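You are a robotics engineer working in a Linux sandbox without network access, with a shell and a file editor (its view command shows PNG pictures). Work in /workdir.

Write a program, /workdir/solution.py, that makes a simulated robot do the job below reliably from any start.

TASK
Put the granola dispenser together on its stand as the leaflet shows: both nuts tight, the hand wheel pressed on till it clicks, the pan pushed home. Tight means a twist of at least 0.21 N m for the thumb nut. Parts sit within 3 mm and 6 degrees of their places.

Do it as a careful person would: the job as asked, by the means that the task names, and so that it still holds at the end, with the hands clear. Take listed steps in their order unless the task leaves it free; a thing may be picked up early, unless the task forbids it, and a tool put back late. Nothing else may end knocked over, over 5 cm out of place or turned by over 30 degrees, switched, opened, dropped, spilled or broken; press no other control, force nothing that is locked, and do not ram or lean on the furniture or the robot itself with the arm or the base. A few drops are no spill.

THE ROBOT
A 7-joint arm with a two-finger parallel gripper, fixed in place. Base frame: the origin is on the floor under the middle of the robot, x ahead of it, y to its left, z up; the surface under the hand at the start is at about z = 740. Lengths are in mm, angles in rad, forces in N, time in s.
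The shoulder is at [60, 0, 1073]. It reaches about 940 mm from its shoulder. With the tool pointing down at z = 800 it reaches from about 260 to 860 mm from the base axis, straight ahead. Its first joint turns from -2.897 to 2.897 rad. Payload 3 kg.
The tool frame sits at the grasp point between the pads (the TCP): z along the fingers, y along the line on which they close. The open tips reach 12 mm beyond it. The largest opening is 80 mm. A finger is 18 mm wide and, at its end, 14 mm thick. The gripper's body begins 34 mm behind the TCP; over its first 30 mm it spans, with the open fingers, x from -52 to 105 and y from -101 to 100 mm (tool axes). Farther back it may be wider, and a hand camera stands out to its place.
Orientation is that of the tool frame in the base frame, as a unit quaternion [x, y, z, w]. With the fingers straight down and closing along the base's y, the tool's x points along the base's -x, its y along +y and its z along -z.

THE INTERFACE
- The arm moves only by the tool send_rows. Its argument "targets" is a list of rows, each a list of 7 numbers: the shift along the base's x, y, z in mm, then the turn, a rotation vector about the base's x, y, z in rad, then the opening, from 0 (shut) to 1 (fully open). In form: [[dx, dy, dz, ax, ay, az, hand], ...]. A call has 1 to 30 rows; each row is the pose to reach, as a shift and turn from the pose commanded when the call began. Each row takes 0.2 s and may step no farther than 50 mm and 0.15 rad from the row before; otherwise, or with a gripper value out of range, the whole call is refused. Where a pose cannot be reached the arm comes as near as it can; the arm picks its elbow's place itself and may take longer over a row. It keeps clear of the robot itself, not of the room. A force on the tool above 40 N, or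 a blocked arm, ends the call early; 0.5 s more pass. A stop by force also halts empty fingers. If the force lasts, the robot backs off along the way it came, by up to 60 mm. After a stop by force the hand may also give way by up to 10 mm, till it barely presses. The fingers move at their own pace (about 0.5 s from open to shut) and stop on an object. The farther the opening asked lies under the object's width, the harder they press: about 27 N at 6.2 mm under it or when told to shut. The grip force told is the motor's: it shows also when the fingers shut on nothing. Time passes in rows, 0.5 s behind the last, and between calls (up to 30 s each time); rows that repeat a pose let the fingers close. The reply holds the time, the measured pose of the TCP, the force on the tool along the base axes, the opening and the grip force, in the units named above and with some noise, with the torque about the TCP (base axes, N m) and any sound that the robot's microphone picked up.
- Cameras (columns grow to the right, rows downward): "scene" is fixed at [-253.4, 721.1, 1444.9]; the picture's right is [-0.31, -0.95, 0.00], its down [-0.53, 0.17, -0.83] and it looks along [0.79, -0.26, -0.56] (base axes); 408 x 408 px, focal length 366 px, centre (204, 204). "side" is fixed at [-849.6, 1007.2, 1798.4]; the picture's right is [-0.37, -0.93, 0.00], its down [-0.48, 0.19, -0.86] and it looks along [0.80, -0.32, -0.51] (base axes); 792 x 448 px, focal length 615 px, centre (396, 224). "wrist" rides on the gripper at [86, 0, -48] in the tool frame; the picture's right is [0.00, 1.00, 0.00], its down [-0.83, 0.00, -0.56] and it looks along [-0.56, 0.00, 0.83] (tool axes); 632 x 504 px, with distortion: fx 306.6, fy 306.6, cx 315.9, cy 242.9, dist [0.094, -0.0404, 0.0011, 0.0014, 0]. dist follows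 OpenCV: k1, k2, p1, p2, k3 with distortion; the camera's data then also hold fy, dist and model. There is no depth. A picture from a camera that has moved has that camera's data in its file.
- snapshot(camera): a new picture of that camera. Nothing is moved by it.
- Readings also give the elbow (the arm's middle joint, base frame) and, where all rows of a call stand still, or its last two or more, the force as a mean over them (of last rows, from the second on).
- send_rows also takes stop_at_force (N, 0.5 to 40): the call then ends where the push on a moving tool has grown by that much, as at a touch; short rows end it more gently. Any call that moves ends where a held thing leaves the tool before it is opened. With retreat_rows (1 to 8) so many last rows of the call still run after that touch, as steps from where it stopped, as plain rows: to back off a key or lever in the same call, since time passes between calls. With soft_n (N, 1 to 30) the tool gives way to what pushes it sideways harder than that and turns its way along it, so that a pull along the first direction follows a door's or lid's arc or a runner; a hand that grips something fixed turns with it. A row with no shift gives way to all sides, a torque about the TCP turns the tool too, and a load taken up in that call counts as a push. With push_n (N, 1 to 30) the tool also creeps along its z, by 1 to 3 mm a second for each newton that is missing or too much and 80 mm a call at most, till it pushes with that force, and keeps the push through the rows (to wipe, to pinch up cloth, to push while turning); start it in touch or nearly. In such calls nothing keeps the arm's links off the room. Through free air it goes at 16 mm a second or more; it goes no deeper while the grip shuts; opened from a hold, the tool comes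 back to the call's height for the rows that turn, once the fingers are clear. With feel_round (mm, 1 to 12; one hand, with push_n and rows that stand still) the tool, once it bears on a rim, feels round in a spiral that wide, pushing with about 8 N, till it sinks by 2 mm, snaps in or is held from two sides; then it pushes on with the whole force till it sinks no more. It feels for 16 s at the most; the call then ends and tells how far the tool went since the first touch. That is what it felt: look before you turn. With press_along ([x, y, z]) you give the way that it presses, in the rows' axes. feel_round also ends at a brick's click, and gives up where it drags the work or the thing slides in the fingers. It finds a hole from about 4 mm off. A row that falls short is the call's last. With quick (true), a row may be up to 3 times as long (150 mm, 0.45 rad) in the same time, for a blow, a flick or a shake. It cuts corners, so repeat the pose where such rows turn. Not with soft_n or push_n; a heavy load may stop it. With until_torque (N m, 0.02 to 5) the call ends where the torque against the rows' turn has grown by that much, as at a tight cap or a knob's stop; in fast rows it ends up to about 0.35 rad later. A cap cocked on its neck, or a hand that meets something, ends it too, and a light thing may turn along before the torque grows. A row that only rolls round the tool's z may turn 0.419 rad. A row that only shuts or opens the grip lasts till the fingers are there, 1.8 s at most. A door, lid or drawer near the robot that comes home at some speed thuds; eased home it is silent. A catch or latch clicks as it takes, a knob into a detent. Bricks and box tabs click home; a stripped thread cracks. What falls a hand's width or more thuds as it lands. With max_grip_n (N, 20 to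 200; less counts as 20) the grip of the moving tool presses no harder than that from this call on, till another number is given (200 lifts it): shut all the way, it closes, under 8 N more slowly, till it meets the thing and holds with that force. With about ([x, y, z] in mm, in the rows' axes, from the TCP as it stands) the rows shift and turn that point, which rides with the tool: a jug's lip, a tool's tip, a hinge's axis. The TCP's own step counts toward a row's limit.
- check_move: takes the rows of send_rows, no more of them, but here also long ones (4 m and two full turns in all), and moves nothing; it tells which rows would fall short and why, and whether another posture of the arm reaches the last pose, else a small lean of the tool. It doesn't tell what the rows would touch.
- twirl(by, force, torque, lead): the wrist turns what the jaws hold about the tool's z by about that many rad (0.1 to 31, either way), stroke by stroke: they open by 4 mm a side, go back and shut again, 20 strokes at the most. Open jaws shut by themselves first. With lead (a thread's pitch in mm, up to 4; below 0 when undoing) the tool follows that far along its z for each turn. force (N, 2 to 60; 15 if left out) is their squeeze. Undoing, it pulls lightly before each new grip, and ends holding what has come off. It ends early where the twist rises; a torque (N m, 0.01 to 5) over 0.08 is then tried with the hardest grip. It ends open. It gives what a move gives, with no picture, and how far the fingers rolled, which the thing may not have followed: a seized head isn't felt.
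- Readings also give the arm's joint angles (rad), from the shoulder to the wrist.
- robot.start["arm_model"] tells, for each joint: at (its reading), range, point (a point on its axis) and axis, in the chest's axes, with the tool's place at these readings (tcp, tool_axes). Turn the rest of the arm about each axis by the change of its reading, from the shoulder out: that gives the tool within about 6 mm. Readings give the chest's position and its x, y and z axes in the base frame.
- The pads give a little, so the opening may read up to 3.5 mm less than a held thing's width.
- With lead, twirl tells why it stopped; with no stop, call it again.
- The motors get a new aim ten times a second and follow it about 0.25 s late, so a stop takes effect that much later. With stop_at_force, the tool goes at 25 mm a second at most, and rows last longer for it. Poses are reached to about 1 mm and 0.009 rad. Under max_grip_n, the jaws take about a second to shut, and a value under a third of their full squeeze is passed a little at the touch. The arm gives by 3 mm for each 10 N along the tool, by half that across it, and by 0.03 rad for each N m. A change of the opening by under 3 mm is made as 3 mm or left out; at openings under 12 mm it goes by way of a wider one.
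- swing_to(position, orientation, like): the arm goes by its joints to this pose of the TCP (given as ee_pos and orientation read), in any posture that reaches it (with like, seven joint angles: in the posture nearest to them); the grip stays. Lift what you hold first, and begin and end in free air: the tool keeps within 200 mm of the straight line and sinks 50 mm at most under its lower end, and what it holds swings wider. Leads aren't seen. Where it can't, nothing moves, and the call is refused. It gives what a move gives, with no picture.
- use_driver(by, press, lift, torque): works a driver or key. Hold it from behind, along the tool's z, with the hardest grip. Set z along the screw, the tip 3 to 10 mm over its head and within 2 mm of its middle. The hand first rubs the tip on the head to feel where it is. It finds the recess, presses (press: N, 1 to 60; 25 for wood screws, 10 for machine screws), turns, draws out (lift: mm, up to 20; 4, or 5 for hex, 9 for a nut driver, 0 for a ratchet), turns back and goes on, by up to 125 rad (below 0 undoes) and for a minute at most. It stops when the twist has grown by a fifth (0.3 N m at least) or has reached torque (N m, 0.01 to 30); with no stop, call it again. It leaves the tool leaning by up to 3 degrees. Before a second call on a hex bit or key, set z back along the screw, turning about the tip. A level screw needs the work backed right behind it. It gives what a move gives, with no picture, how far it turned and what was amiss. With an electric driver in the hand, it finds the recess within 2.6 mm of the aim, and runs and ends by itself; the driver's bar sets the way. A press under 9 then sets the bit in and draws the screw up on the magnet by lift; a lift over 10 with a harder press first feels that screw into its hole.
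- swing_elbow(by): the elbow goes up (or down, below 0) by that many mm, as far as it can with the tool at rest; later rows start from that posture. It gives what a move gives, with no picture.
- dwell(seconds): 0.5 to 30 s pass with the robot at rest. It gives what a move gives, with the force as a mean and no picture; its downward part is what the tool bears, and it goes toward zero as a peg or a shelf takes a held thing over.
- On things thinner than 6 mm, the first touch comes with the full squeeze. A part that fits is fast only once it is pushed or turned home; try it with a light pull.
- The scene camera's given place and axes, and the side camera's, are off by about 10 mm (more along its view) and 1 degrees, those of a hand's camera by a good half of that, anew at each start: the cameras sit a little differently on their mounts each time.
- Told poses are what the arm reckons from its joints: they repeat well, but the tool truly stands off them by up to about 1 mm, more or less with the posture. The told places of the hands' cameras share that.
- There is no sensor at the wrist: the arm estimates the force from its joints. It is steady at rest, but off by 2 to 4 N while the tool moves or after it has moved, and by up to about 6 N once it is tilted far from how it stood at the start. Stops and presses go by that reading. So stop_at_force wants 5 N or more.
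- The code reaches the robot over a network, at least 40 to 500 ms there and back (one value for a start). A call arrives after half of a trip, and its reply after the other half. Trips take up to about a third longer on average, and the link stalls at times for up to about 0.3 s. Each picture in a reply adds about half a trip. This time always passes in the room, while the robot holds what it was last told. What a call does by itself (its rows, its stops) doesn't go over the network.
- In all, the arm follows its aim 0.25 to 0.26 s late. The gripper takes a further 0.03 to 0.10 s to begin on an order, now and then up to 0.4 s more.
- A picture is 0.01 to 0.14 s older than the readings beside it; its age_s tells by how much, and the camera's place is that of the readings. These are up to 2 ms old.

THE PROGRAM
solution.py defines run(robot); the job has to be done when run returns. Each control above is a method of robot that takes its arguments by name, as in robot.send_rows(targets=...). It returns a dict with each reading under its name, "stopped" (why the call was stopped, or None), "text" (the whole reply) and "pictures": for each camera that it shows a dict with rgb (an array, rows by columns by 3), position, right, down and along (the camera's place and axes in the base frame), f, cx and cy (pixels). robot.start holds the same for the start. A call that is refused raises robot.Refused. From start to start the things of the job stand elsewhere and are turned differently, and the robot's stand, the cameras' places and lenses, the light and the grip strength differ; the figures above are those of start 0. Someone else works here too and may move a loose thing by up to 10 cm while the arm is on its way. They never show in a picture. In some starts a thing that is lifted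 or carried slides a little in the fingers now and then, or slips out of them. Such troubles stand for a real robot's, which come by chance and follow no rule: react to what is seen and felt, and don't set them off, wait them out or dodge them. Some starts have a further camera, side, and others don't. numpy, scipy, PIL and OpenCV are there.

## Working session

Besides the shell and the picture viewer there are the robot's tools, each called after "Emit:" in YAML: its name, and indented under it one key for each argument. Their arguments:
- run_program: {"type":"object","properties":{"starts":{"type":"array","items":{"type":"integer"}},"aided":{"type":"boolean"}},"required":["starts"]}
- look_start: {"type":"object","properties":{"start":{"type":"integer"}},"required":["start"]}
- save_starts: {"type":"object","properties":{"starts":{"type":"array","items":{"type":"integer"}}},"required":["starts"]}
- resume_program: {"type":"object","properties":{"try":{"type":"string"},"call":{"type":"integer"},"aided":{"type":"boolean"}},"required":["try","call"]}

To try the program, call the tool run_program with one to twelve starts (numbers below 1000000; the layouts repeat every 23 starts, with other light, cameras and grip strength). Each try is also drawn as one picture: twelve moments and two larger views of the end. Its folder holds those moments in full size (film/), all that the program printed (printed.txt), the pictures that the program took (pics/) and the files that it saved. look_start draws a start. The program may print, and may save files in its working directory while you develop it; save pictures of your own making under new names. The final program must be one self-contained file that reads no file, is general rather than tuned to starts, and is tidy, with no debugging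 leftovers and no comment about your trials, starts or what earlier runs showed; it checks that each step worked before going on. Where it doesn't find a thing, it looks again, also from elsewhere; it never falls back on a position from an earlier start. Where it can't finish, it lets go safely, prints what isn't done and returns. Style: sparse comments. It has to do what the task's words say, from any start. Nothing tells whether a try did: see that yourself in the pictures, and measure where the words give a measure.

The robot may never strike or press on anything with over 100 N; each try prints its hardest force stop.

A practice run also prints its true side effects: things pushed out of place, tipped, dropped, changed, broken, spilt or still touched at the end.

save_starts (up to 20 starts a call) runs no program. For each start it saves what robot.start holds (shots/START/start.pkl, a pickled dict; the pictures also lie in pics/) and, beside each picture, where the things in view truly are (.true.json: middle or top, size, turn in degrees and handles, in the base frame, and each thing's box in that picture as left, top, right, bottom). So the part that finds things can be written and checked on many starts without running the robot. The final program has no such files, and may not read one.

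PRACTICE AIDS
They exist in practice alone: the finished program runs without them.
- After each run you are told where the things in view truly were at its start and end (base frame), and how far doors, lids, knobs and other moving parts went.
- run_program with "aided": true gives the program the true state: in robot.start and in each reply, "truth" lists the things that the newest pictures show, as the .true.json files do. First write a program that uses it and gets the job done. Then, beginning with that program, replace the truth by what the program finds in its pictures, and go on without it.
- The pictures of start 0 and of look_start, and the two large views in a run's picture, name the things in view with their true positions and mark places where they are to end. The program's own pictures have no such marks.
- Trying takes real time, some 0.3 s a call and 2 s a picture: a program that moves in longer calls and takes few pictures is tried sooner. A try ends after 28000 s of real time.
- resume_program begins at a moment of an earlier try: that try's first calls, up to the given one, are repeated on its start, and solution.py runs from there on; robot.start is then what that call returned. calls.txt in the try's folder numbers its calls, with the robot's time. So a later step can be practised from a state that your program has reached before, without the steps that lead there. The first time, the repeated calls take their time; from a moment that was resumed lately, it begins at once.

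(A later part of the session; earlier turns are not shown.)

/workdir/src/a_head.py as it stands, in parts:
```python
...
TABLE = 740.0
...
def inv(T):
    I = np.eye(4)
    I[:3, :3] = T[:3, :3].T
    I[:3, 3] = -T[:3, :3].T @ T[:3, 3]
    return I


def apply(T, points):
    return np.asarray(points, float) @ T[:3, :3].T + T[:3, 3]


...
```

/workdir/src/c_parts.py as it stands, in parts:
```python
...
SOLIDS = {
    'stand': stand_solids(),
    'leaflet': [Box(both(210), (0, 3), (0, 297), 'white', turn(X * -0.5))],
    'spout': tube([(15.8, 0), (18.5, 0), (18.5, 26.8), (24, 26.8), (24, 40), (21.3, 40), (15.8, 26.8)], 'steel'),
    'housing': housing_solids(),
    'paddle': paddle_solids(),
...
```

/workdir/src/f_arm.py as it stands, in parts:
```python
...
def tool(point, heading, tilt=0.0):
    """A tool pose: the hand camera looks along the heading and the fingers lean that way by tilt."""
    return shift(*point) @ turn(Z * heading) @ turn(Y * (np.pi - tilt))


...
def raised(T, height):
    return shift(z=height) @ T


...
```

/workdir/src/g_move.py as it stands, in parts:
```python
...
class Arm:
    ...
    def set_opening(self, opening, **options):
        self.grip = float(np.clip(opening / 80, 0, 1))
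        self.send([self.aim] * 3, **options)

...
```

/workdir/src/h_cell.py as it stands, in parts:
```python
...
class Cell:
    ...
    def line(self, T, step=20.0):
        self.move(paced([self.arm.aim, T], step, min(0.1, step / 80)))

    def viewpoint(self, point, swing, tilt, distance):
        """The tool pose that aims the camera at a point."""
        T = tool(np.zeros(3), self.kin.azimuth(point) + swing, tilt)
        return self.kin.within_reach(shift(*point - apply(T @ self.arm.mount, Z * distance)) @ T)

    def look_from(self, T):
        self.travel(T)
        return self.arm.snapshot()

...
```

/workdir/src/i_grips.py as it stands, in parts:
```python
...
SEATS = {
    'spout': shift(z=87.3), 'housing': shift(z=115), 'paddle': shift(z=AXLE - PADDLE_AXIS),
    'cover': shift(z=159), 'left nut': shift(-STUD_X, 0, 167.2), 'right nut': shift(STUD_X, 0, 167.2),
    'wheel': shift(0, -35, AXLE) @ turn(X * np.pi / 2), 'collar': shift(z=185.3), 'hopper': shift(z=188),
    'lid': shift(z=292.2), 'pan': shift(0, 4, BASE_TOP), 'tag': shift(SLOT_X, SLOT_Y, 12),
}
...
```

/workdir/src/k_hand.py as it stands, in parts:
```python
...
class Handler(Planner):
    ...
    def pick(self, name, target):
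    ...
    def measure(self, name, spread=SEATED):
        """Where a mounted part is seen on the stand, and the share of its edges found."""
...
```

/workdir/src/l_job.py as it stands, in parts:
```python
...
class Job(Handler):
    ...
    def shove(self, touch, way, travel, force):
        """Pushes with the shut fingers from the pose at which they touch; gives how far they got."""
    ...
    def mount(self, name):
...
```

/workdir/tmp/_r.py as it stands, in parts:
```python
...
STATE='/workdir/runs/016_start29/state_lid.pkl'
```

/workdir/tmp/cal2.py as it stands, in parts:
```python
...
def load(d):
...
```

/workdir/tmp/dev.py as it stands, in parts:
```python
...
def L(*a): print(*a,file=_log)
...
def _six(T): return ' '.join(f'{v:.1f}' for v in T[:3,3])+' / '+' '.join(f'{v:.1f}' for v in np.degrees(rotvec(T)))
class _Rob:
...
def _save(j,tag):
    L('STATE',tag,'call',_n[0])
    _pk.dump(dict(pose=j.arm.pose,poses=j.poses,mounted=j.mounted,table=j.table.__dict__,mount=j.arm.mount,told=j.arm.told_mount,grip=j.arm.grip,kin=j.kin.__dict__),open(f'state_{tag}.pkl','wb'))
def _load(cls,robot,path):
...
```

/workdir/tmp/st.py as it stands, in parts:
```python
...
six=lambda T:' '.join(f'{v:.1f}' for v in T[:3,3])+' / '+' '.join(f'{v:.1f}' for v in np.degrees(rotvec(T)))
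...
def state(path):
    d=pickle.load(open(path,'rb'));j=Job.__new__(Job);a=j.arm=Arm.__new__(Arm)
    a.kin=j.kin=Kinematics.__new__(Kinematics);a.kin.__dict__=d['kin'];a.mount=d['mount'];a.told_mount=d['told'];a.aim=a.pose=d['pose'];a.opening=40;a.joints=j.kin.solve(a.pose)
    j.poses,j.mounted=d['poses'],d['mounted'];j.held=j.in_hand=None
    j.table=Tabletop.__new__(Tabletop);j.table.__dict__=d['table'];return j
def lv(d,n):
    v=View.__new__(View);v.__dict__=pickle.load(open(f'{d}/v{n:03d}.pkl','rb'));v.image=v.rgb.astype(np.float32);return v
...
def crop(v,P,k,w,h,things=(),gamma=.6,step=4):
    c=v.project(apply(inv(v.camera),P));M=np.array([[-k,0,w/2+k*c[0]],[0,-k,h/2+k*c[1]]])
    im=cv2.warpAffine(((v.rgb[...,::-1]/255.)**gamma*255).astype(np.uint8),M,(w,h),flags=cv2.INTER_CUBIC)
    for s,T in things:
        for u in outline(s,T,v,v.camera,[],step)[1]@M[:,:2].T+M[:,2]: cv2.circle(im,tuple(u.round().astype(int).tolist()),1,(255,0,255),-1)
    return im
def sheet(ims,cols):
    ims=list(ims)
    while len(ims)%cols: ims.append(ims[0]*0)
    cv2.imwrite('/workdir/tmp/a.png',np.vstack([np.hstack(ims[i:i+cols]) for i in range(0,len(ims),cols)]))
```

```bash
cd /workdir; for f in tmp/dev.py tmp/run1.py tmp/run2.py tmp/mk.sh tmp/rs.sh tmp/brief.sh tmp/st.py tmp/p6.py tmp/zoom.py; do echo "#### $f"; cat $f; done; ls; ls tries 2>/dev/null | tail -20
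```

```text
#### tmp/dev.py


# ======== development hooks
import pickle as _pk, traceback as _tb
_log=open('log.txt','w',buffering=1)
def L(*a): print(*a,file=_log)
_J=[None];_n=[0,0]
def _six(T): return ' '.join(f'{v:.1f}' for v in T[:3,3])+' / '+' '.join(f'{v:.1f}' for v in np.degrees(rotvec(T)))
class _Rob:
    def __init__(s,r): s._r=r;s.start=r.start;s.Refused=r.Refused
    def __getattr__(s,k):
        f=getattr(s._r,k)
        def g(**kw):
            _n[0]+=1
            r=f(**kw)
            if k=='snapshot': _n[1]+=1;_J[0].truth=r.get('truth');return r
            t=[l for l in r['text'].split('\n') if not l.startswith(('time','ee_pos','orientation','contact_force','wrist_torque','opening','finger_force','joint','elbow','chest','mean force','stops so far'))]
            o={a:b for a,b in kw.items() if a not in('targets','position','orientation','like','press_along')}
            L(f"  #{_n[0]} {k[:5]}{len(kw.get('targets',[])) or ''} {o or ''} t{r['time']:.0f} p{r['ee_pos']} F{np.round(r['contact_force'],1).tolist()} T{r['wrist_torque']} o{r['opening']} g{r['finger_force']}",' '.join(t).replace('the force on the tool changed by as much as was asked','FORCE').replace("; the commanded pose now lies on the row's line, as far along as the tool got",'').replace('; the commanded pose is now the measured one','')[:330])
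            return r
        return g
_fit0=fit;_quiet=[0];_shots=[]
def _note(solids,guess,P,q,v,others):
    n=next((n for n,s in {**SOLIDS,**{a+'+':b for a,b in SOUGHT.items()}}.items() if s is solids),'asm')
    L(f'    fit{len(_shots)} {n} q{q:.2f} d {_six(inv(guess)@P)}')
    _,uv,_=outline(solids,P,v,v.camera,others,2)
    if not hasattr(v,'num'):
        v.num=len(_shots);_pk.dump({a:b for a,b in v.__dict__.items() if a not in('image','fingers','edge_maps')},open(f'v{v.num:03d}.pkl','wb'))
    _shots.append((n,v.num,guess,P,q,uv));_pk.dump(_shots,open('fits.pkl','wb'))
def fit(solids,guess,views,spread,others=(),*a,**k):
    P,q=_fit0(solids,guess,views,spread,others,*a,**k)
    if not _quiet[0]: _note(solids,guess,P,q,views[-1],others)
    return P,q
_cal0=Cell.calibrate
def _cal(s,v):
    _quiet[0]+=1;q=_cal0(s,v);_quiet[0]-=1
    L('calibrate',np.round(q,2),_six(s.poses['stand']),'mount',_six(inv(s.arm.told_mount)@s.arm.mount));return q
Cell.calibrate=_cal
_seek0=seek
def seek(*a,**k):
    _quiet[0]+=1
    P,m=_seek0(*a,**k);_quiet[0]-=1
    L(f'    seek {a[0]} {m:.2f}',None if P is None else _six(P));return P,m
_sih=seek_in_hand
def seek_in_hand(solids,view,others,table,H):
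    _quiet[0]+=1;G,q=_sih(solids,view,others,table,H);_quiet[0]-=1
    _note(solids,view.tool@H,view.tool@G,q,view,others);return G,q
def _wrap(cls,name,show=None):
    f=getattr(cls,name)
    def g(self,*a,**k):
        L(name,*[x for x in a if isinstance(x,(str,int,float))])
        try: r=f(self,*a,**k)
        except Exception as e: L(name,'RAISED',repr(e));raise
        if show: L(name,'->',show(self,r,a))
        return r
    setattr(cls,name,g)
_tl=lambda g:g and f't{np.degrees(np.arcsin(-g.pose[2,0])):.0f}/a{np.degrees(gap(g.pose,g.entry)[1]):.0f} w{g.width}'
_wrap(Handler,'pick');_wrap(Handler,'relocate');_wrap(Handler,'grasp',lambda s,r,a:(r,_tl(a[2])))
_wrap(Handler,'choose_draw',lambda s,r,a:(round(r[0],1),_tl(r[1])))
_wrap(Handler,'lower',lambda s,r,a:(r,_six(inv(s.poses['stand']@a[0])@s.arm.pose@s.in_hand)))
_wrap(Handler,'sight',lambda s,r,a:'in hand '+_six(s.grip.pose@s.in_hand)+' stand '+_six(s.poses['stand']))
_wrap(Handler,'measure',lambda s,r,a:(round(r[1],2),_six(inv(s.mounted[a[0]])@r[0])))
_wrap(Handler,'feel',lambda s,r,a:(r,_six(inv(s.poses['stand']@a[0])@s.arm.pose@s.in_hand)))
_wrap(Handler,'press',lambda s,r,a:r)
def _save(j,tag):
    L('STATE',tag,'call',_n[0])
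    _pk.dump(dict(pose=j.arm.pose,poses=j.poses,mounted=j.mounted,table=j.table.__dict__,mount=j.arm.mount,told=j.arm.told_mount,grip=j.arm.grip,kin=j.kin.__dict__),open(f'state_{tag}.pkl','wb'))
def _load(cls,robot,path):
    d=_pk.load(open(path,'rb'))
    j=cls.__new__(cls);a=j.arm=Arm.__new__(Arm);a.robot=robot;a.clicked=False
    a.kin=j.kin=Kinematics.__new__(Kinematics);a.kin.__dict__=d['kin'];a.grip=d['grip'];a.mount=d['mount'];a.told_mount=d['told']
    j.poses,j.mounted=d['poses'],d['mounted'];j.held=j.in_hand=None
    j.table=Tabletop.__new__(Tabletop);j.table.__dict__=d['table']
    _J[0]=j;a.note(robot.dwell(seconds=0.5));L('RESUME off by',gap(a.pose,d['pose']));assert gap(a.pose,d['pose'])[0]<8
    return j
#### tmp/run1.py

def run(robot):
    j=_J[0]=Job(_Rob(robot))
    try:
        j.survey();_save(j,'survey')
        for n in SEATS: j.mount(n);_save(j,n.replace(' ',''))
        j.travel(tool(j.kin.around(j.kin.azimuth(j.poses['stand'][:3,3]),400,TABLE+370),j.kin.azimuth(j.poses['stand'][:3,3])))
        print('done')
    except Exception: L(_tb.format_exc());print('failed',_tb.format_exc()[-200:])
#### tmp/run2.py

def run(robot):
    j=_load(Job,_Rob(robot),STATE)
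    try:
        for n in SEATS:
            if n not in j.mounted: j.mount(n);_save(j,n.replace(' ',''))
        j.travel(tool(j.kin.around(j.kin.azimuth(j.poses['stand'][:3,3]),400,TABLE+370),j.kin.azimuth(j.poses['stand'][:3,3])))
        print('done')
    except Exception: L(_tb.format_exc());print('failed',_tb.format_exc()[-200:])
#### tmp/mk.sh
cd /workdir; cat src/[a-z]_*.py tmp/dev.py ${1:-tmp/run1.py} > solution.py; python3 -m py_compile solution.py && echo built
#### tmp/rs.sh
# rs.sh rundir tag [runfile]
cd /workdir; (cat ${3:-tmp/run2.py}; echo "STATE='/workdir/runs/$1/state_$2.pkl'") > tmp/_r.py; bash tmp/mk.sh tmp/_r.py; grep "STATE $2 " runs/$1/log.txt
#### tmp/brief.sh
#!/bin/bash
# brief.sh rundir...
for d in "$@"; do echo "== $d"; grep -E "RAISED|left the tool|heard|^measure ->|^STATE|^lower ->|^feel ->|^press ->|grasp -> \(False|^choose_draw ->|^calibrate|^relocate|sight ->|^NOTE" $d/log.txt | sed 's/np.float64//g; s/ stand .*//; s/^  \(#[0-9]*\) send.* \(t[0-9]*\) p\(\[[^]]*\]\).*\] o/\1 \2 \3 o/' | awk '/^sight/{split($0,a," "); if (a[5]^2+a[6]^2+a[7]^2<6 && a[9]^2+a[10]^2+a[11]^2<9) next} {print}' | sed -E 's/([0-9]\.[0-9][0-9])[0-9]+/\1/g' | cut -c1-150; done
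#### tmp/st.py
exec(open('/workdir/tmp/off.py').read())
import types
six=lambda T:' '.join(f'{v:.1f}' for v in T[:3,3])+' / '+' '.join(f'{v:.1f}' for v in np.degrees(rotvec(T)))
tl=lambda g:g and f't{np.degrees(np.arcsin(-g.pose[2,0])):.0f}/a{np.degrees(gap(g.pose,g.entry)[1]):.0f}'
def state(path):
    d=pickle.load(open(path,'rb'));j=Job.__new__(Job);a=j.arm=Arm.__new__(Arm)
    a.kin=j.kin=Kinematics.__new__(Kinematics);a.kin.__dict__=d['kin'];a.mount=d['mount'];a.told_mount=d['told'];a.aim=a.pose=d['pose'];a.opening=40;a.joints=j.kin.solve(a.pose)
    j.poses,j.mounted=d['poses'],d['mounted'];j.held=j.in_hand=None
    j.table=Tabletop.__new__(Tabletop);j.table.__dict__=d['table'];return j
def lv(d,n):
    v=View.__new__(View);v.__dict__=pickle.load(open(f'{d}/v{n:03d}.pkl','rb'));v.image=v.rgb.astype(np.float32);return v
def pic(f):
    p=json.load(open(f));p['rgb']=cv2.imread(f[:-4]+'png')[...,::-1].copy();return p
def views_of(d,j,first=1,last=8,opening=80):
    out=[]
    for f in sorted(glob.glob(d+'/pics/*wrist.json'))[first:last]:
        p=pic(f);T=camera_pose(p)@inv(j.arm.told_mount);out.append(View(p,T,T@j.arm.mount,opening))
    return out
def crop(v,P,k,w,h,things=(),gamma=.6,step=4):
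    c=v.project(apply(inv(v.camera),P));M=np.array([[-k,0,w/2+k*c[0]],[0,-k,h/2+k*c[1]]])
    im=cv2.warpAffine(((v.rgb[...,::-1]/255.)**gamma*255).astype(np.uint8),M,(w,h),flags=cv2.INTER_CUBIC)
    for s,T in things:
        for u in outline(s,T,v,v.camera,[],step)[1]@M[:,:2].T+M[:,2]: cv2.circle(im,tuple(u.round().astype(int).tolist()),1,(255,0,255),-1)
    return im
def sheet(ims,cols):
    ims=list(ims)
    while len(ims)%cols: ims.append(ims[0]*0)
    cv2.imwrite('/workdir/tmp/a.png',np.vstack([np.hstack(ims[i:i+cols]) for i in range(0,len(ims),cols)]))
#### tmp/p6.py
exec(open('/workdir/tmp/st.py').read())
d='runs/019_start29';F=pickle.load(open(d+'/fits.pkl','rb'));ims=[];j=state(d+'/state_pan.pkl')
H=inv(lv(d,12).tool)@F[12][2]
for i,dz in((12,0),(14,0),(16,0),(16,8),(14,-8)):
    v=lv(d,F[i][1]);G,q=seek_edge_on(v,j.table,H@shift(z=dz));print(i,round(q,2),six(inv(H)@G))
    ims.append(crop(v,apply(v.tool@G,[0,0,20]),2,200,600,[(SOLIDS['tag'],v.tool@G)],step=1,gamma=.8))
sheet(ims,5)
#### tmp/zoom.py
import pickle,sys,cv2,numpy as np
# zoom.py rundir cols size overlay(0/1) fitnums
d=sys.argv[1];F=pickle.load(open(f'{d}/fits.pkl','rb'));cols=int(sys.argv[2]);S=int(sys.argv[3]);ov=int(sys.argv[4])
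ims=[]
for i in map(int,sys.argv[5:]):
    f=F[i];rgb=pickle.load(open(f'{d}/v{f[1]:03d}.pkl','rb'))['rgb'][...,::-1]
    uv=f[5];c=(uv.min(0)+uv.max(0))/2;h=(uv.max(0)-uv.min(0)).max()/2*1.25+6;k=S/2/h
    M=np.array([[-k,0,S/2+k*c[0]],[0,-k,S/2+k*c[1]]])
    im=cv2.warpAffine(((rgb/255.)**.65*255).astype(np.uint8),M,(S,S),flags=cv2.INTER_CUBIC)
    if ov:
        for u in (uv@M[:,:2].T+M[:,2]).round().astype(int): cv2.circle(im,tuple(map(int,u)),1,(255,0,255),-1)
    cv2.putText(im,f'{i} {f[0]} {f[4]:.2f}',(4,14),0,.5,(0,255,255),1);ims.append(im)
while len(ims)%cols: ims.append(ims[0]*0)
cv2.imwrite('/workdir/tmp/a.png',np.vstack([np.hstack(ims[i:i+cols]) for i in range(0,len(ims),cols)]))
__pycache__
pics
runs
shots
solution.py
src
start0
tmp
```

```bash
cd /workdir; ls runs runs/019_start29 runs/019_start29/film shots | head -120; cat tmp/off.py; cat runs/019_start29/log.txt | cut -c1-220 | tail -70
```

```text
runs:
002_start1
004_start1
005_start1
006_start6
007_start0
007_start10
007_start13
007_start16
007_start17
007_start2
007_start21
007_start22
007_start3
007_start5
007_start6
007_start7
008_start1
009_start1
010_start1
011_start1
012_start0
013_start0
014_start0
015_start0
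016_start1
016_start25
016_start29
017_start29
018_start29
019_start29

runs/019_start29:
calls.txt
film
film.png
fits.pkl
log.txt
pics
printed.txt
solution.py
state_pan.pkl
state_tag.pkl
v000.pkl
v001.pkl
v002.pkl
v004.pkl
v006.pkl
v008.pkl
v010.pkl
v012.pkl
v014.pkl
v016.pkl
v018.pkl

runs/019_start29/film:
00_680s.png
01_680s.png
02_716s.png
03_716s.png
04_754s.png
05_754s.png
06_795s.png
07_795s.png
08_838s.png
09_838s.png
10_868s.png
11_868s.png

shots:
0
1
10
11
12
13
14
15
16
17
18
19
2
20
21
22
23
24
25
3
4
5
6
7
8
9
import pickle,glob,time,json,sys
for f in sorted(glob.glob('/workdir/src/[a-z]_*.py')): exec(compile(open(f).read(),f,'exec'))
NAMES={'steel spout':'spout','wheel housing':'housing','housing cover':'cover','paddle wheel':'paddle','sealing collar':'collar','clear hopper':'hopper','hopper lid':'lid','spill pan':'pan','granola name tag':'tag','thumb nut':'nut','black hand wheel':'wheel','draining block':'drainer','card block':'block'}
def truth_poses(tr):
    out={}
    for t in tr:
        n=NAMES.get(t['name'])
        if not n: continue
        T=level(t['centre'][0],t['centre'][1],t['foot_top_z'][0],np.radians(t['yaw']))
        if n in('paddle','pan'): T=T@shift(y=10.3)
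        if n in out: n+='2'
        out[n]=T
    if 'hopper' in out: out['drainer']=shift(z=-3)@out['hopper']
    if 'tag' in out: out['block']=shift(z=-4)@out['tag']
    return out
def survey(s):
    o,m=pickle.load(open(f'/workdir/runs/007_start{s}/survey.pkl','rb'))
    vs=[View(p,camera_pose(p)@inv(m),camera_pose(p),80) for p,_ in o]
    tr=json.load(open(glob.glob(f'/workdir/shots/{s}/pics/*side*.true.json')[0] if glob.glob(f'/workdir/shots/{s}/pics/*side*.true.json') else glob.glob(f'/workdir/shots/{s}/pics/*scene*.true.json')[0]))['things']
    return vs,truth_poses(tr)
STARTS=(0,2,3,5,6,7,10,13,16,17,21,22)
def moved(solids,T):
    import copy
    out=[]
    for s in solids:
        c=copy.copy(s);c.frame=T@s.frame;out.append(c)
    return out
def overlay(v,things,sc=1):
    im=cv2.resize(v.rgb[...,::-1],None,fx=sc,fy=sc,interpolation=cv2.INTER_CUBIC).copy()
    for i,(s,T) in enumerate(things):
        _,uv,_=outline(s,T,v,v.camera,things[:i]+things[i+1:],3 if sc==1 else 2)
        for u in ((uv+.5)*sc).astype(int):
            if sc>1: cv2.circle(im,tuple(map(int,u)),1,(255,0,255),-1)
            else: im[u[1],u[0]]=(255,0,255)
    return im[::-1,::-1]
STATE pan call 43
pick tag
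choose_draw tag
choose_draw -> (np.float64(5.4), 't25/a0 w70')
grasp tag block
  #44 send_3  t782 p[626.2, 30.3, 801.6] F[-0.5, -0.5, 0.3] T[0.08, -0.03, 0.07] o79.9 g0.0 
  #45 send_18  t789 p[816.6, 241.3, 811.2] F[-1.5, -2.0, 0.9] T[0.12, -0.08, 0.15] o79.9 g0.1 
    fit8 block+ q0.75 d 0.4 0.3 -0.0 / -0.0 0.0 0.4
    fit9 tag q0.56 d -0.0 0.4 -0.3 / -0.0 0.0 -1.1
  #47 send_3  t790 p[818.5, 240.5, 806.3] F[-1.3, -2.8, 1.9] T[0.11, -0.05, 0.23] o79.9 g0.1 
  #48 send_6 {'stop_at_force': 8} t792 p[829.5, 240.9, 783.2] F[0.9, -2.1, -0.1] T[-0.08, 0.06, 0.19] o79.9 g0.0 
  #49 send_12 {'stop_at_force': 7} t795 p[842.2, 241.7, 756.4] F[-0.1, -1.3, 1.7] T[-0.09, 0.22, 0.15] o79.9 g0.0 
  #50 send_3  t796 p[842.2, 241.6, 756.4] F[-0.1, -1.3, 1.9] T[-0.1, 0.22, 0.15] o69.7 g26.8 
grasp -> (True, 't25/a0 w70')
  #51 send_6  t798 p[802.8, 250.6, 756.5] F[-0.8, -1.3, 1.3] T[0.08, -0.12, 0.07] o69.7 g26.4 
  #52 send_3  t800 p[802.9, 249.5, 756.7] F[-1.4, -2.1, 3.3] T[0.11, -0.11, 0.12] o79.7 g0.0 
  #53 send_6  t801 p[779.8, 238.5, 811.7] F[0.3, -1.6, -2.0] T[0.11, 0.08, 0.14] o79.7 g0.1 
grasp tag tag
  #54 send_3  t803 p[779.8, 238.7, 811.5] F[0.4, -1.7, -1.8] T[0.12, 0.07, 0.14] o19.6 g0.2 
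  #55 send_19  t808 p[783.4, 292.4, 832.9] F[-1.2, -0.2, 0.4] T[-0.07, -0.25, 0.2] o19.6 g0.1 
    fit10 block+ q0.86 d 0.7 -0.5 0.1 / -0.0 -0.0 -0.6
    fit11 tag q0.52 d -1.0 0.0 0.0 / -0.0 -0.0 -0.0
  #57 send_3  t809 p[783.2, 289.9, 828.2] F[-0.9, 0.6, 1.2] T[-0.06, -0.02, 0.18] o19.6 g0.1 
  #58 send_5 {'stop_at_force': 8} t811 p[788.5, 278.7, 807.2] F[-2.1, -2.2, 0.8] T[0.07, -0.27, 0.27] o19.6 g0.1 
  #59 send_13 {'stop_at_force': 7} t814 p[795.4, 265.5, 781.1] F[-0.6, -0.5, -0.5] T[-0.06, -0.09, 0.22] o19.6 g0.1 
  #60 send_3  t816 p[795.3, 265.4, 781.1] F[-0.2, -1.5, -0.1] T[-0.01, -0.13, 0.15] o4.0 g26.9 
grasp -> (True, 't-30/a0 w3.6')
  #61 send_4  t817 p[795.1, 265.4, 794.8] F[-0.3, -2.1, 0.0] T[0.14, -0.12, 0.29] o4.0 g26.8 
  #62 send_6  t819 p[794.9, 265.1, 839.5] F[-3.4, 0.2, 1.5] T[0.0, -0.13, 0.35] o4.0 g26.8 
  #63 send_22  t828 p[674.7, 135.0, 833.3] F[-1.4, -0.5, -0.1] T[0.09, 0.02, 0.15] o4.0 g26.7 
sight
    fit12 tag q0.68 d 3.1 0.4 -5.8 / -0.2 -13.9 -0.0
    fit13 asm q0.64 d 0.3 -0.4 0.1 / -0.0 -0.0 0.3
sight -> in hand 3.1 0.4 -5.8 / -0.2 -13.9 -0.0 stand 736.1 29.9 739.8 / -0.2 0.2 -89.7
  #65 send_3  t832 p[673.0, 126.5, 817.4] F[2.2, -0.2, 0.3] T[0.11, 0.11, 0.05] o4.0 g27.4 
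sight
    fit14 tag q0.80 d 1.7 -0.3 -0.1 / -0.5 3.5 -0.1
    fit15 asm q0.83 d -0.1 -0.3 -0.4 / 0.0 -0.0 -0.1
sight -> in hand 4.8 0.1 -5.5 / -0.6 -10.4 -0.2 stand 735.8 30.0 739.4 / -0.2 0.2 -89.8
lower 16
  #67 send_3  t835 p[672.7, 131.5, 811.1] F[-0.7, -0.5, 0.9] T[0.04, -0.08, 0.02] o4.0 g27.0 
  #68 send_17 {'stop_at_force': 6} t838 p[673.0, 131.4, 799.2] F[-1.4, -0.6, 0.4] T[0.07, -0.12, 0.1] o4.0 g27.3 stopped in row 12: FORCE
  #69 send_7 {'stop_at_force': 6} t839 p[673.0, 131.2, 799.1] F[-1.7, -1.9, 0.2] T[0.13, -0.18, 0.14] o4.0 g26.9 stopped in row 2: FORCE
lower -> (np.float64(6.391087159554324), '0.3 -0.1 6.4 / 0.1 0.0 -0.1')
press 15
  #70 send_23 {'stop_at_force': 15} t842 p[673.3, 131.6, 799.2] F[-0.8, -1.0, 1.7] T[0.08, 0.05, 0.07] o4.0 g27.0 stopped in row 9: FORCE
  #71 send_1  t843 p[673.4, 131.4, 799.1] F[-0.9, 0.4, 1.8] T[-0.1, -0.09, 0.17] o4.0 g26.8 
press -> 6.48942757577894
  #72 send_3  t844 p[673.5, 132.0, 814.6] F[-0.1, -0.2, 0.7] T[0.05, -0.05, 0.07] o4.0 g26.8 
sight
    fit16 tag q0.74 d 2.1 -0.1 0.9 / -0.1 1.4 -0.0
    fit17 asm q0.84 d 0.2 -0.1 0.0 / 0.0 0.0 -0.1
sight -> in hand 6.7 -0.0 -4.2 / -0.7 -9.0 -0.2 stand 735.7 29.8 739.4 / -0.2 0.2 -89.9
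lower 16
  #74 send_2  t846 p[672.8, 134.7, 810.3] F[0.1, -0.5, -0.5] T[-0.03, -0.04, 0.07] o4.0 g26.8 
  #75 send_17 {'stop_at_force': 6} t847 p[673.1, 134.7, 806.8] F[0.1, -0.4, 1.7] T[-0.03, -0.02, 0.01] o4.0 g27.1 stopped in row 6: FORCE
  #76 send_14 {'stop_at_force': 6} t849 p[673.7, 135.4, 805.9] F[-0.2, -0.5, 0.5] T[0.01, -0.04, 0.01] o4.0 g27.3 stopped in row 5: FORCE
lower -> (np.float64(14.579574453918724), '-0.4 0.5 14.6 / 0.1 -0.4 -0.4')
feel
  #77 send_2 {'push_n': 7, 'feel_round': 3} t856 p[672.2, 136.4, 788.2] F[-2.7, -0.8, 2.0] T[-0.08, -0.25, 0.18] o4.0 g26.8 the tool went since the first touch: [-1.7, 0.6, -17.3] stopped in row 2: it sank and bears agai
feel -> (np.float64(-2.245077401065487), '0.7 -0.5 -2.2 / 0.7 -3.3 -0.5')
  #78 send_3  t858 p[672.3, 136.4, 788.1] F[-2.4, -0.7, 1.0] T[-0.1, -0.27, 0.16] o13.0 g0.0 
  #79 send_3  t859 p[672.2, 141.6, 798.3] F[-2.3, -1.5, -1.0] T[0.07, -0.23, 0.13] o13.0 g0.1 
  #80 send_5  t860 p[671.8, 157.5, 835.6] F[-0.8, -2.5, -0.2] T[0.22, 0.04, -0.05] o13.0 g0.1 
measure tag
    fit18 asm q0.76 d 0.2 -0.2 -0.2 / 0.0 -0.0 -0.0
    fit19 tag q0.41 d -0.1 -0.3 0.5 / 0.3 -0.1 0.3
measure -> (np.float64(0.41), '-0.1 -0.3 0.5 / 0.3 -0.1 0.3')
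STATE tag call 81
  #82 send_26  t868 p[460.7, 17.9, 1111.0] F[0.0, -1.3, 2.8] T[0.2, 0.15, 0.0] o13.0 g0.1 
```

View /workdir/start0/pics/000_side.png

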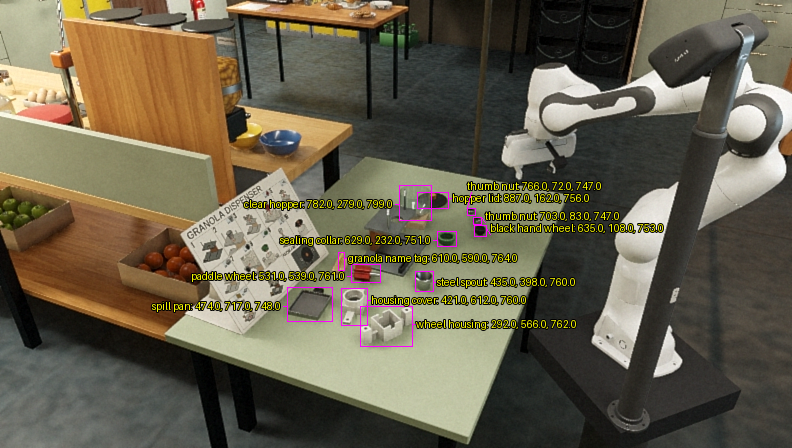

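```bash
cd /workdir; cat > tmp/p7.py <<'EOF'
exec(open('/workdir/tmp/st.py').read())
d='runs/019_start29';F=pickle.load(open(d+'/fits.pkl','rb'));ims=[];j=state(d+'/state_pan.pkl')
H=inv(lv(d,12).tool)@F[12][2]
print(six(H), six(inv(H)))
for i in (12,14,16):
    v=lv(d,F[i][1]);
    ims.append(crop(v,apply(v.tool@H,[0,0,20]),2,260,640,[],step=1,gamma=.8))
    if i==12: ims.append(crop(v,apply(v.tool@H,[0,0,20]),2,260,640,[(SOLIDS['tag'],v.tool@H)],step=1,gamma=.8))
    print(apply(inv(v.tool@H),v.camera[:3,3]))
sheet(ims,4)
EOF
python3 tmp/p7.py
```

```text
-4.6 0.0 40.0 / 173.9 -0.0 46.6 -16.0 0.0 37.0 / -173.9 0.0 -46.6
[ 34.28976103   2.26732371 124.29084289]
[ 34.28976103   2.26732371 124.29084289]
[ 34.28976103   2.26732371 124.29084289]
```

View /workdir/tmp/a.png

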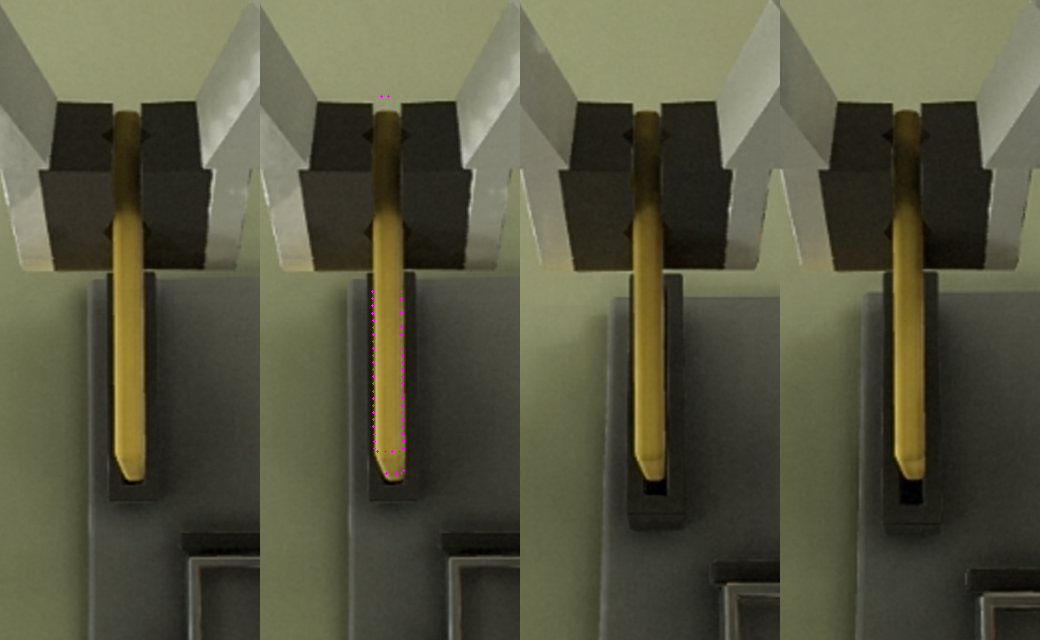

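```bash
cd /workdir; for d in runs/0*; do if [ -f $d/log.txt ] && grep -q "left the tool" $d/log.txt; then echo "== $d"; grep -B4 -A1 "left the tool" $d/log.txt | grep -v fit | cut -c1-330; fi; done | head -80; echo; grep -h "sight ->" runs/01[2-6]*/log.txt | sed 's/ stand .*//' | awk '{if ($5^2+$6^2+$7^2>6 || $9^2+$10^2+$11^2>9) print}'
```

```text
== runs/009_start1
  #81 send_3  t182 p[355.5, 620.5, 766.8] F[-0.5, -0.6, 0.7] o57.3 g39.7 mean force: [-0.4, -0.67, 0.61]
grasp -> (True, 't0/a0 w58')
  #82 send_4  t184 p[355.5, 620.1, 781.1] F[-0.2, 0.4, -1.1] o57.3 g39.8 
  #83 send_6  t186 p[355.0, 620.3, 826.6] F[-0.4, 0.9, -1.3] o57.3 g40.1 
  #84 send_30  t188 p[356.2, 622.9, 946.6] F[0.6, 0.1, -0.3] o0.0 g29.2 heard: thud stopped in row 6: the held thing left the tool; the commanded pose is now the measured one
Traceback (most recent call last):
--
    self.move(paced(poses, 30 if self.held else 40, 0.12))
    ~~~~~~~~~^^^^^^^^^^^^^^^^^^^^^^^^^^^^^^^^^^^^^^^^^^^^^
  File "solution.py", line 958, in move
    raise Failed(f"the arm was stopped ({self.arm.reply['stopped'] or 'out of reach'})")
<run_path>.Failed: the arm was stopped (stopped in row 6: the held thing left the tool; the commanded pose is now the measured one)

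== runs/010_start1
  #8 send_3  t182 p[355.3, 620.9, 767.3] F[0.3, 1.5, 0.5] o57.3 g40.1 mean force: [0.43, 1.42, 0.43]
grasp -> (True, 't0/a0 w58')
  #9 send_4  t184 p[355.4, 620.5, 781.1] F[-0.1, 0.0, -2.2] o57.3 g40.1 
  #10 send_6  t186 p[355.5, 620.5, 826.6] F[-0.7, 0.9, -0.6] o57.3 g40.0 
  #11 send_20  t188 p[356.7, 623.1, 951.7] F[0.7, 0.8, 0.7] o0.0 g29.8 heard: thud stopped in row 6: the held thing left the tool; the commanded pose is now the measured one
relocate cover
--
  #20 send_3  t208 p[354.9, 625.6, 767.4] F[-1.1, 1.3, 0.3] o57.3 g40.1 mean force: [-0.57, 0.75, 0.44]
grasp -> (True, 't0/a0 w58')
  #21 send_4  t209 p[355.0, 625.1, 781.3] F[-0.1, 0.7, -1.2] o57.3 g39.8 
  #22 send_6  t211 p[355.5, 625.5, 826.4] F[0.0, -0.1, -1.9] o57.3 g40.0 
  #23 send_20  t214 p[504.2, 537.1, 983.3] F[-1.6, 1.2, -0.7] o0.0 g31.4 heard: thud stopped in row 13: the held thing left the tool; the commanded pose is now the measured one
relocate cover
== runs/011_start1
nut h 19.08309096282119
  #24 send_1  t306 p[594.1, 444.2, 941.1] F[-0.4, 0.8, -1.2] T[0.01, -0.1, 0.01] o36.2 g0.2 stops so far: 3, the hardest at 71 N
  #25 send_3  t308 p[593.5, 444.8, 940.8] F[-0.4, 2.4, -0.9] T[0.21, -0.07, 0.05] o26.9 g19.4 mean force: [-0.45, 1.86, -1.11] stops so far: 3, the hardest at 71 N
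  #26 send_13 {'until_torque': 0.25} t309 p[594.7, 442.2, 942.0] F[1.0, -2.4, 2.7] T[0.04, 0.11, -0.05] o12.3 g1.1 stops so far: 3, the hardest at 71 N stopped in row 5: the held thing left the tool; the commanded pose is now the measured one
Traceback (most recent call last):
== runs/013_start0
grasp -> (True, 't0/a0 w28')
  #98 send_4  t196 p[765.9, 71.5, 770.6] F[-0.1, 0.6, -2.7] T[0.07, 0.04, 0.02] o27.5 g27.6 
  #99 send_6  t197 p[765.5, 72.2, 815.0] F[-0.1, -0.5, -2.2] T[0.0, 0.03, -0.08] o27.5 g26.8 
[inf, np.float64(1.0616566071135738)]
  #100 send_30  t204 p[498.4, 240.6, 972.7] F[-0.5, 0.7, 0.6] T[-0.02, -0.05, 0.08] o0.0 g20.6 heard: thud stopped in row 29: the held thing left the tool
relocate left nut
== runs/014_start0
  #8 send_3  t195 p[765.7, 72.5, 755.7] F[-0.3, 1.1, -0.9] T[0.04, 0.06, 0.13] o27.5 g27.2 
grasp -> (True, 't0/a0 w28')
  #9 send_4  t197 p[765.9, 72.4, 769.9] F[0.7, 0.2, -1.6] T[0.12, 0.04, -0.02] o27.5 g27.1 
  #10 send_6  t198 p[766.3, 72.7, 815.4] F[-2.0, 0.8, -1.2] T[0.02, -0.13, -0.05] o27.5 g27.1 
  #11 send_30  t205 p[496.9, 243.2, 973.2] F[-0.1, 1.7, -1.7] T[-0.01, 0.06, 0.09] o0.0 g21.1 heard: thud stopped in row 29: the held thing left the tool
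relocate left nut
== runs/015_start0
  #242 send_3  t791 p[627.1, 231.6, 767.5] F[0.3, 1.0, -0.4] T[-0.03, -0.07, -0.04] o56.6 g27.5 
grasp -> (True, 't0/a0 w56')
  #243 send_4  t792 p[626.6, 231.0, 781.7] F[-0.8, 0.6, -1.4] T[0.07, -0.09, -0.02] o56.6 g26.9 
  #244 send_6  t794 p[626.7, 231.3, 827.1] F[0.3, 1.5, -1.6] T[-0.13, 0.05, -0.07] o56.6 g26.9 
  #245 send_20  t796 p[561.8, 204.7, 954.5] F[-0.4, 0.9, -1.6] T[0.0, 0.02, -0.02] o0.0 g19.3 heard: thud stopped in row 7: the held thing left the tool
relocate collar
--
  #299 send_3  t888 p[886.8, 162.5, 771.5] F[-0.4, 0.2, 0.3] T[0.21, -0.07, 0.16] o21.4 g26.7 
grasp -> (True, 't25/a0 w21.8')
  #300 send_4  t890 p[886.7, 162.4, 785.1] F[-0.3, -0.3, -1.2] T[0.12, -0.07, 0.06] o21.4 g27.7 
  #301 send_6  t892 p[886.6, 162.0, 830.7] F[-0.2, 0.8, -0.8] T[0.03, 0.02, 0.17] o21.4 g27.2 
  #302 send_23  t893 p[898.3, 164.3, 909.4] F[-0.3, 1.0, 0.9] T[0.13, 0.01, 0.05] o0.0 g21.5 stopped in row 4: the held thing left the tool
relocate lid
--
  #310 send_12 {'stop_at_force': 7} t907 p[888.4, 167.7, 770.6] F[-1.0, 0.1, -0.1] T[0.12, -0.13, 0.06] o38.1 g0.1 
  #311 send_3  t909 p[887.8, 167.7, 771.6] F[-1.0, 0.0, 0.4] T[0.11, -0.06, 0.09] o21.4 g26.9 
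grasp -> (True, 't25/a0 w21.8')
  #312 send_4  t910 p[887.5, 167.8, 785.4] F[-1.3, 0.6, -1.1] T[0.08, -0.15, -0.06] o21.4 g27.6 
  #313 send_6  t912 p[887.8, 167.5, 830.8] F[0.7, 0.5, -0.3] T[0.06, 0.02, 0.04] o0.0 g21.2 stopped in row 6: the held thing left the tool
pick RAISED Slipped('it slipped out of the fingers')
== runs/016_start25
  #91 send_3  t201 p[396.3, 633.8, 767.7] F[-0.4, -0.4, 2.7] T[-0.14, -0.09, 0.05] o57.2 g38.0 
grasp -> (True, 't0/a0 w58')
  #92 send_4  t202 p[396.4, 633.2, 781.7] F[-2.4, -1.0, -1.3] T[0.05, -0.11, -0.15] o57.2 g38.2 
  #93 send_6  t204 p[395.7, 633.8, 826.8] F[-1.7, -1.0, -2.8] T[0.11, -0.19, -0.05] o57.2 g38.0 
  #94 send_19  t206 p[398.5, 637.6, 917.5] F[-1.4, 0.3, 1.0] T[-0.09, -0.17, -0.09] o0.0 g27.1 stopped in row 5: the held thing left the tool
relocate cover

sight -> in hand 1.2 2.4 -0.4 / -0.0 -0.2 0.0
sight -> in hand 1.1 2.4 -0.3 / -0.1 -0.2 0.0
sight -> in hand 3.4 1.4 0.1 / 1.0 -1.8 -0.5
sight -> in hand 3.8 0.8 0.3 / 0.2 -2.0 0.1
sight -> in hand 4.3 0.5 -0.2 / -0.3 -2.9 -0.4
sight -> in hand 5.3 -1.1 -0.4 / -0.3 -3.5 2.1
sight -> in hand 4.8 -2.0 0.4 / -1.6 -3.0 1.9
sight -> in hand 0.1 -0.2 -4.9 / -0.2 -1.6 -0.3
sight -> in hand 0.1 -0.1 -4.9 / 0.0 -1.6 -0.0
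sight -> in hand -1.7 -0.0 0.6 / 0.6 4.4 0.0
sight -> in hand 1.5 -0.7 2.7 / -0.8 -10.7 -0.1
sight -> in hand -1.7 -0.7 -10.9 / 0.1 1.1 -0.0
sight -> in hand -2.9 -0.8 -10.6 / 0.0 1.3 -0.0
sight -> in hand -5.4 -0.2 0.1 / -0.3 7.7 -0.2
sight -> in hand 0.3 -0.2 -8.1 / 0.0 0.2 -0.1
sight -> in hand 0.3 -0.2 -8.1 / -0.0 0.2 -0.1
sight -> in hand 0.7 -0.5 1.5 / -0.5 -3.8 -0.0
sight -> in hand 1.3 2.3 -1.2 / 1.0 -0.6 -0.0
sight -> in hand 1.5 2.3 -1.3 / 1.0 -0.7 -0.0
```

```bash
cd /workdir; cat tmp/ed.py; cp -r src tmp/src_bak1; cat > tmp/_x.py <<'EOF'

def run(robot):
    j=_load(Job,_Rob(robot),STATE)
    def shot(tag,T):
        try: v=j.look_from(T)
        except Failed as e: L('no view',tag);return
        _pk.dump({a:b for a,b in v.__dict__.items() if a not in('image','fingers','edge_maps')},open(f'v{tag:03d}.pkl','wb'))
    try:
        j.mount('pan')
        S=j.poses['stand']
        shot(100,j.viewpoint(apply(S,(0,40,15)),-1.3,0.35,230))
        shot(101,j.viewpoint(apply(S,(0,40,15)),1.3,0.35,230))
        L('HARD',j.shove(tool((0, -118.8, 25), np.pi / 2, 0.44), Y, 44, 37))
        j.measure('pan');_save(j,'pan')
        p=apply(j.poses['tag'],Z*25)
        for k,(s,t) in enumerate(((2.7,-0.3),(2.2,-0.2),(-2.2,-0.2),(0,0.3))): shot(102+k,j.viewpoint(p,s,t,200))
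        j.pick('tag',S@SEATS['tag'])
        j.line(raised(j.arm.aim,70))
        last=j.arm.pose@j.in_hand;L('DROP',_six(last))
        j.held=None;j.arm.set_opening(40)
        p=np.r_[last[:2,3],TABLE]
        for k,(s,t,d) in enumerate(((0,-0.2,400),(-0.8,0.1,230),(0.8,0.1,230))): shot(110+k,j.viewpoint(p,s,t,d))
        _save(j,'drop')
    except Exception: L(_tb.format_exc());print('failed',_tb.format_exc()[-200:])
EOF
bash tmp/rs.sh 016_start29 lid tmp/_x.py
```

```text
def sub(f,a,b):
    f='/workdir/'+f;s=open(f).read();assert s.count(a)==1,(f,a,s.count(a));open(f,'w').write(s.replace(a,b))
built
STATE lid call 337
```

Emit:
resume_program:
  try: "016_start29"
  call: 337

```text
start 29: the program ran to its end; ended at 890 s after 93 calls; force stops 0; side effects: granola nut1 is still touched; picture: runs/020_start29/film.png
truly, at the start (base frame, mm): steel spout middle [560.0, 102.0, 760.0], turned -61.0 degrees; wheel housing middle [611.0, 344.0, 762.0], turned -117.0 degrees; housing cover middle [732.0, 358.0, 760.0], turned -93.0 degrees; paddle wheel middle [735.0, 232.0, 761.0], turned -89.0 degrees; sealing collar middle [512.0, -54.0, 751.0], turned -56.0 degrees; clear hopper middle [867.0, -159.0, 799.0], turned -80.0 degrees; hopper lid middle [797.0, -316.0, 756.0], turned -81.0 degrees; spill pan middle [832.0, 395.0, 748.0], turned 0.0 degrees; granola name tag middle [841.0, 242.0, 764.0], turned -87.0 degrees; thumb nut middle [514.0, -246.0, 747.0], turned -81.0 degrees; thumb nut middle [523.0, -319.0, 747.0], turned -65.0 degrees; black hand wheel middle [631.0, -201.0, 753.0], turned -125.0 degrees
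truly, at the end (base frame, mm): wheel housing middle [735.0, 30.0, 877.0], turned -90.0 degrees; housing cover middle [736.0, 29.0, 919.0], turned -90.0 degrees; sealing collar middle [736.0, 30.0, 937.0], turned -57.0 degrees; clear hopper middle [736.0, 31.0, 984.0], turned 0.0 degrees; hopper lid middle [736.0, 30.0, 1048.0], turned -51.0 degrees; spill pan middle [727.0, 29.0, 756.0], turned -90.0 degrees; granola name tag middle [800.0, 252.0, 764.0], turned -64.0 degrees; thumb nut middle [735.0, 94.0, 915.0], turned -178.0 degrees; thumb nut middle [735.0, -34.0, 915.0], turned 91.0 degrees; black hand wheel middle [688.0, 31.0, 892.0], turned -90.0 degrees; card block middle [800.0, 252.0, 747.0], turned -64.0 degrees; granola dispenser leaflet middle [1016.0, 336.0, 873.0], turned -92.0 degrees; draining block middle [867.0, -159.0, 751.0], turned -80.0 degrees
```

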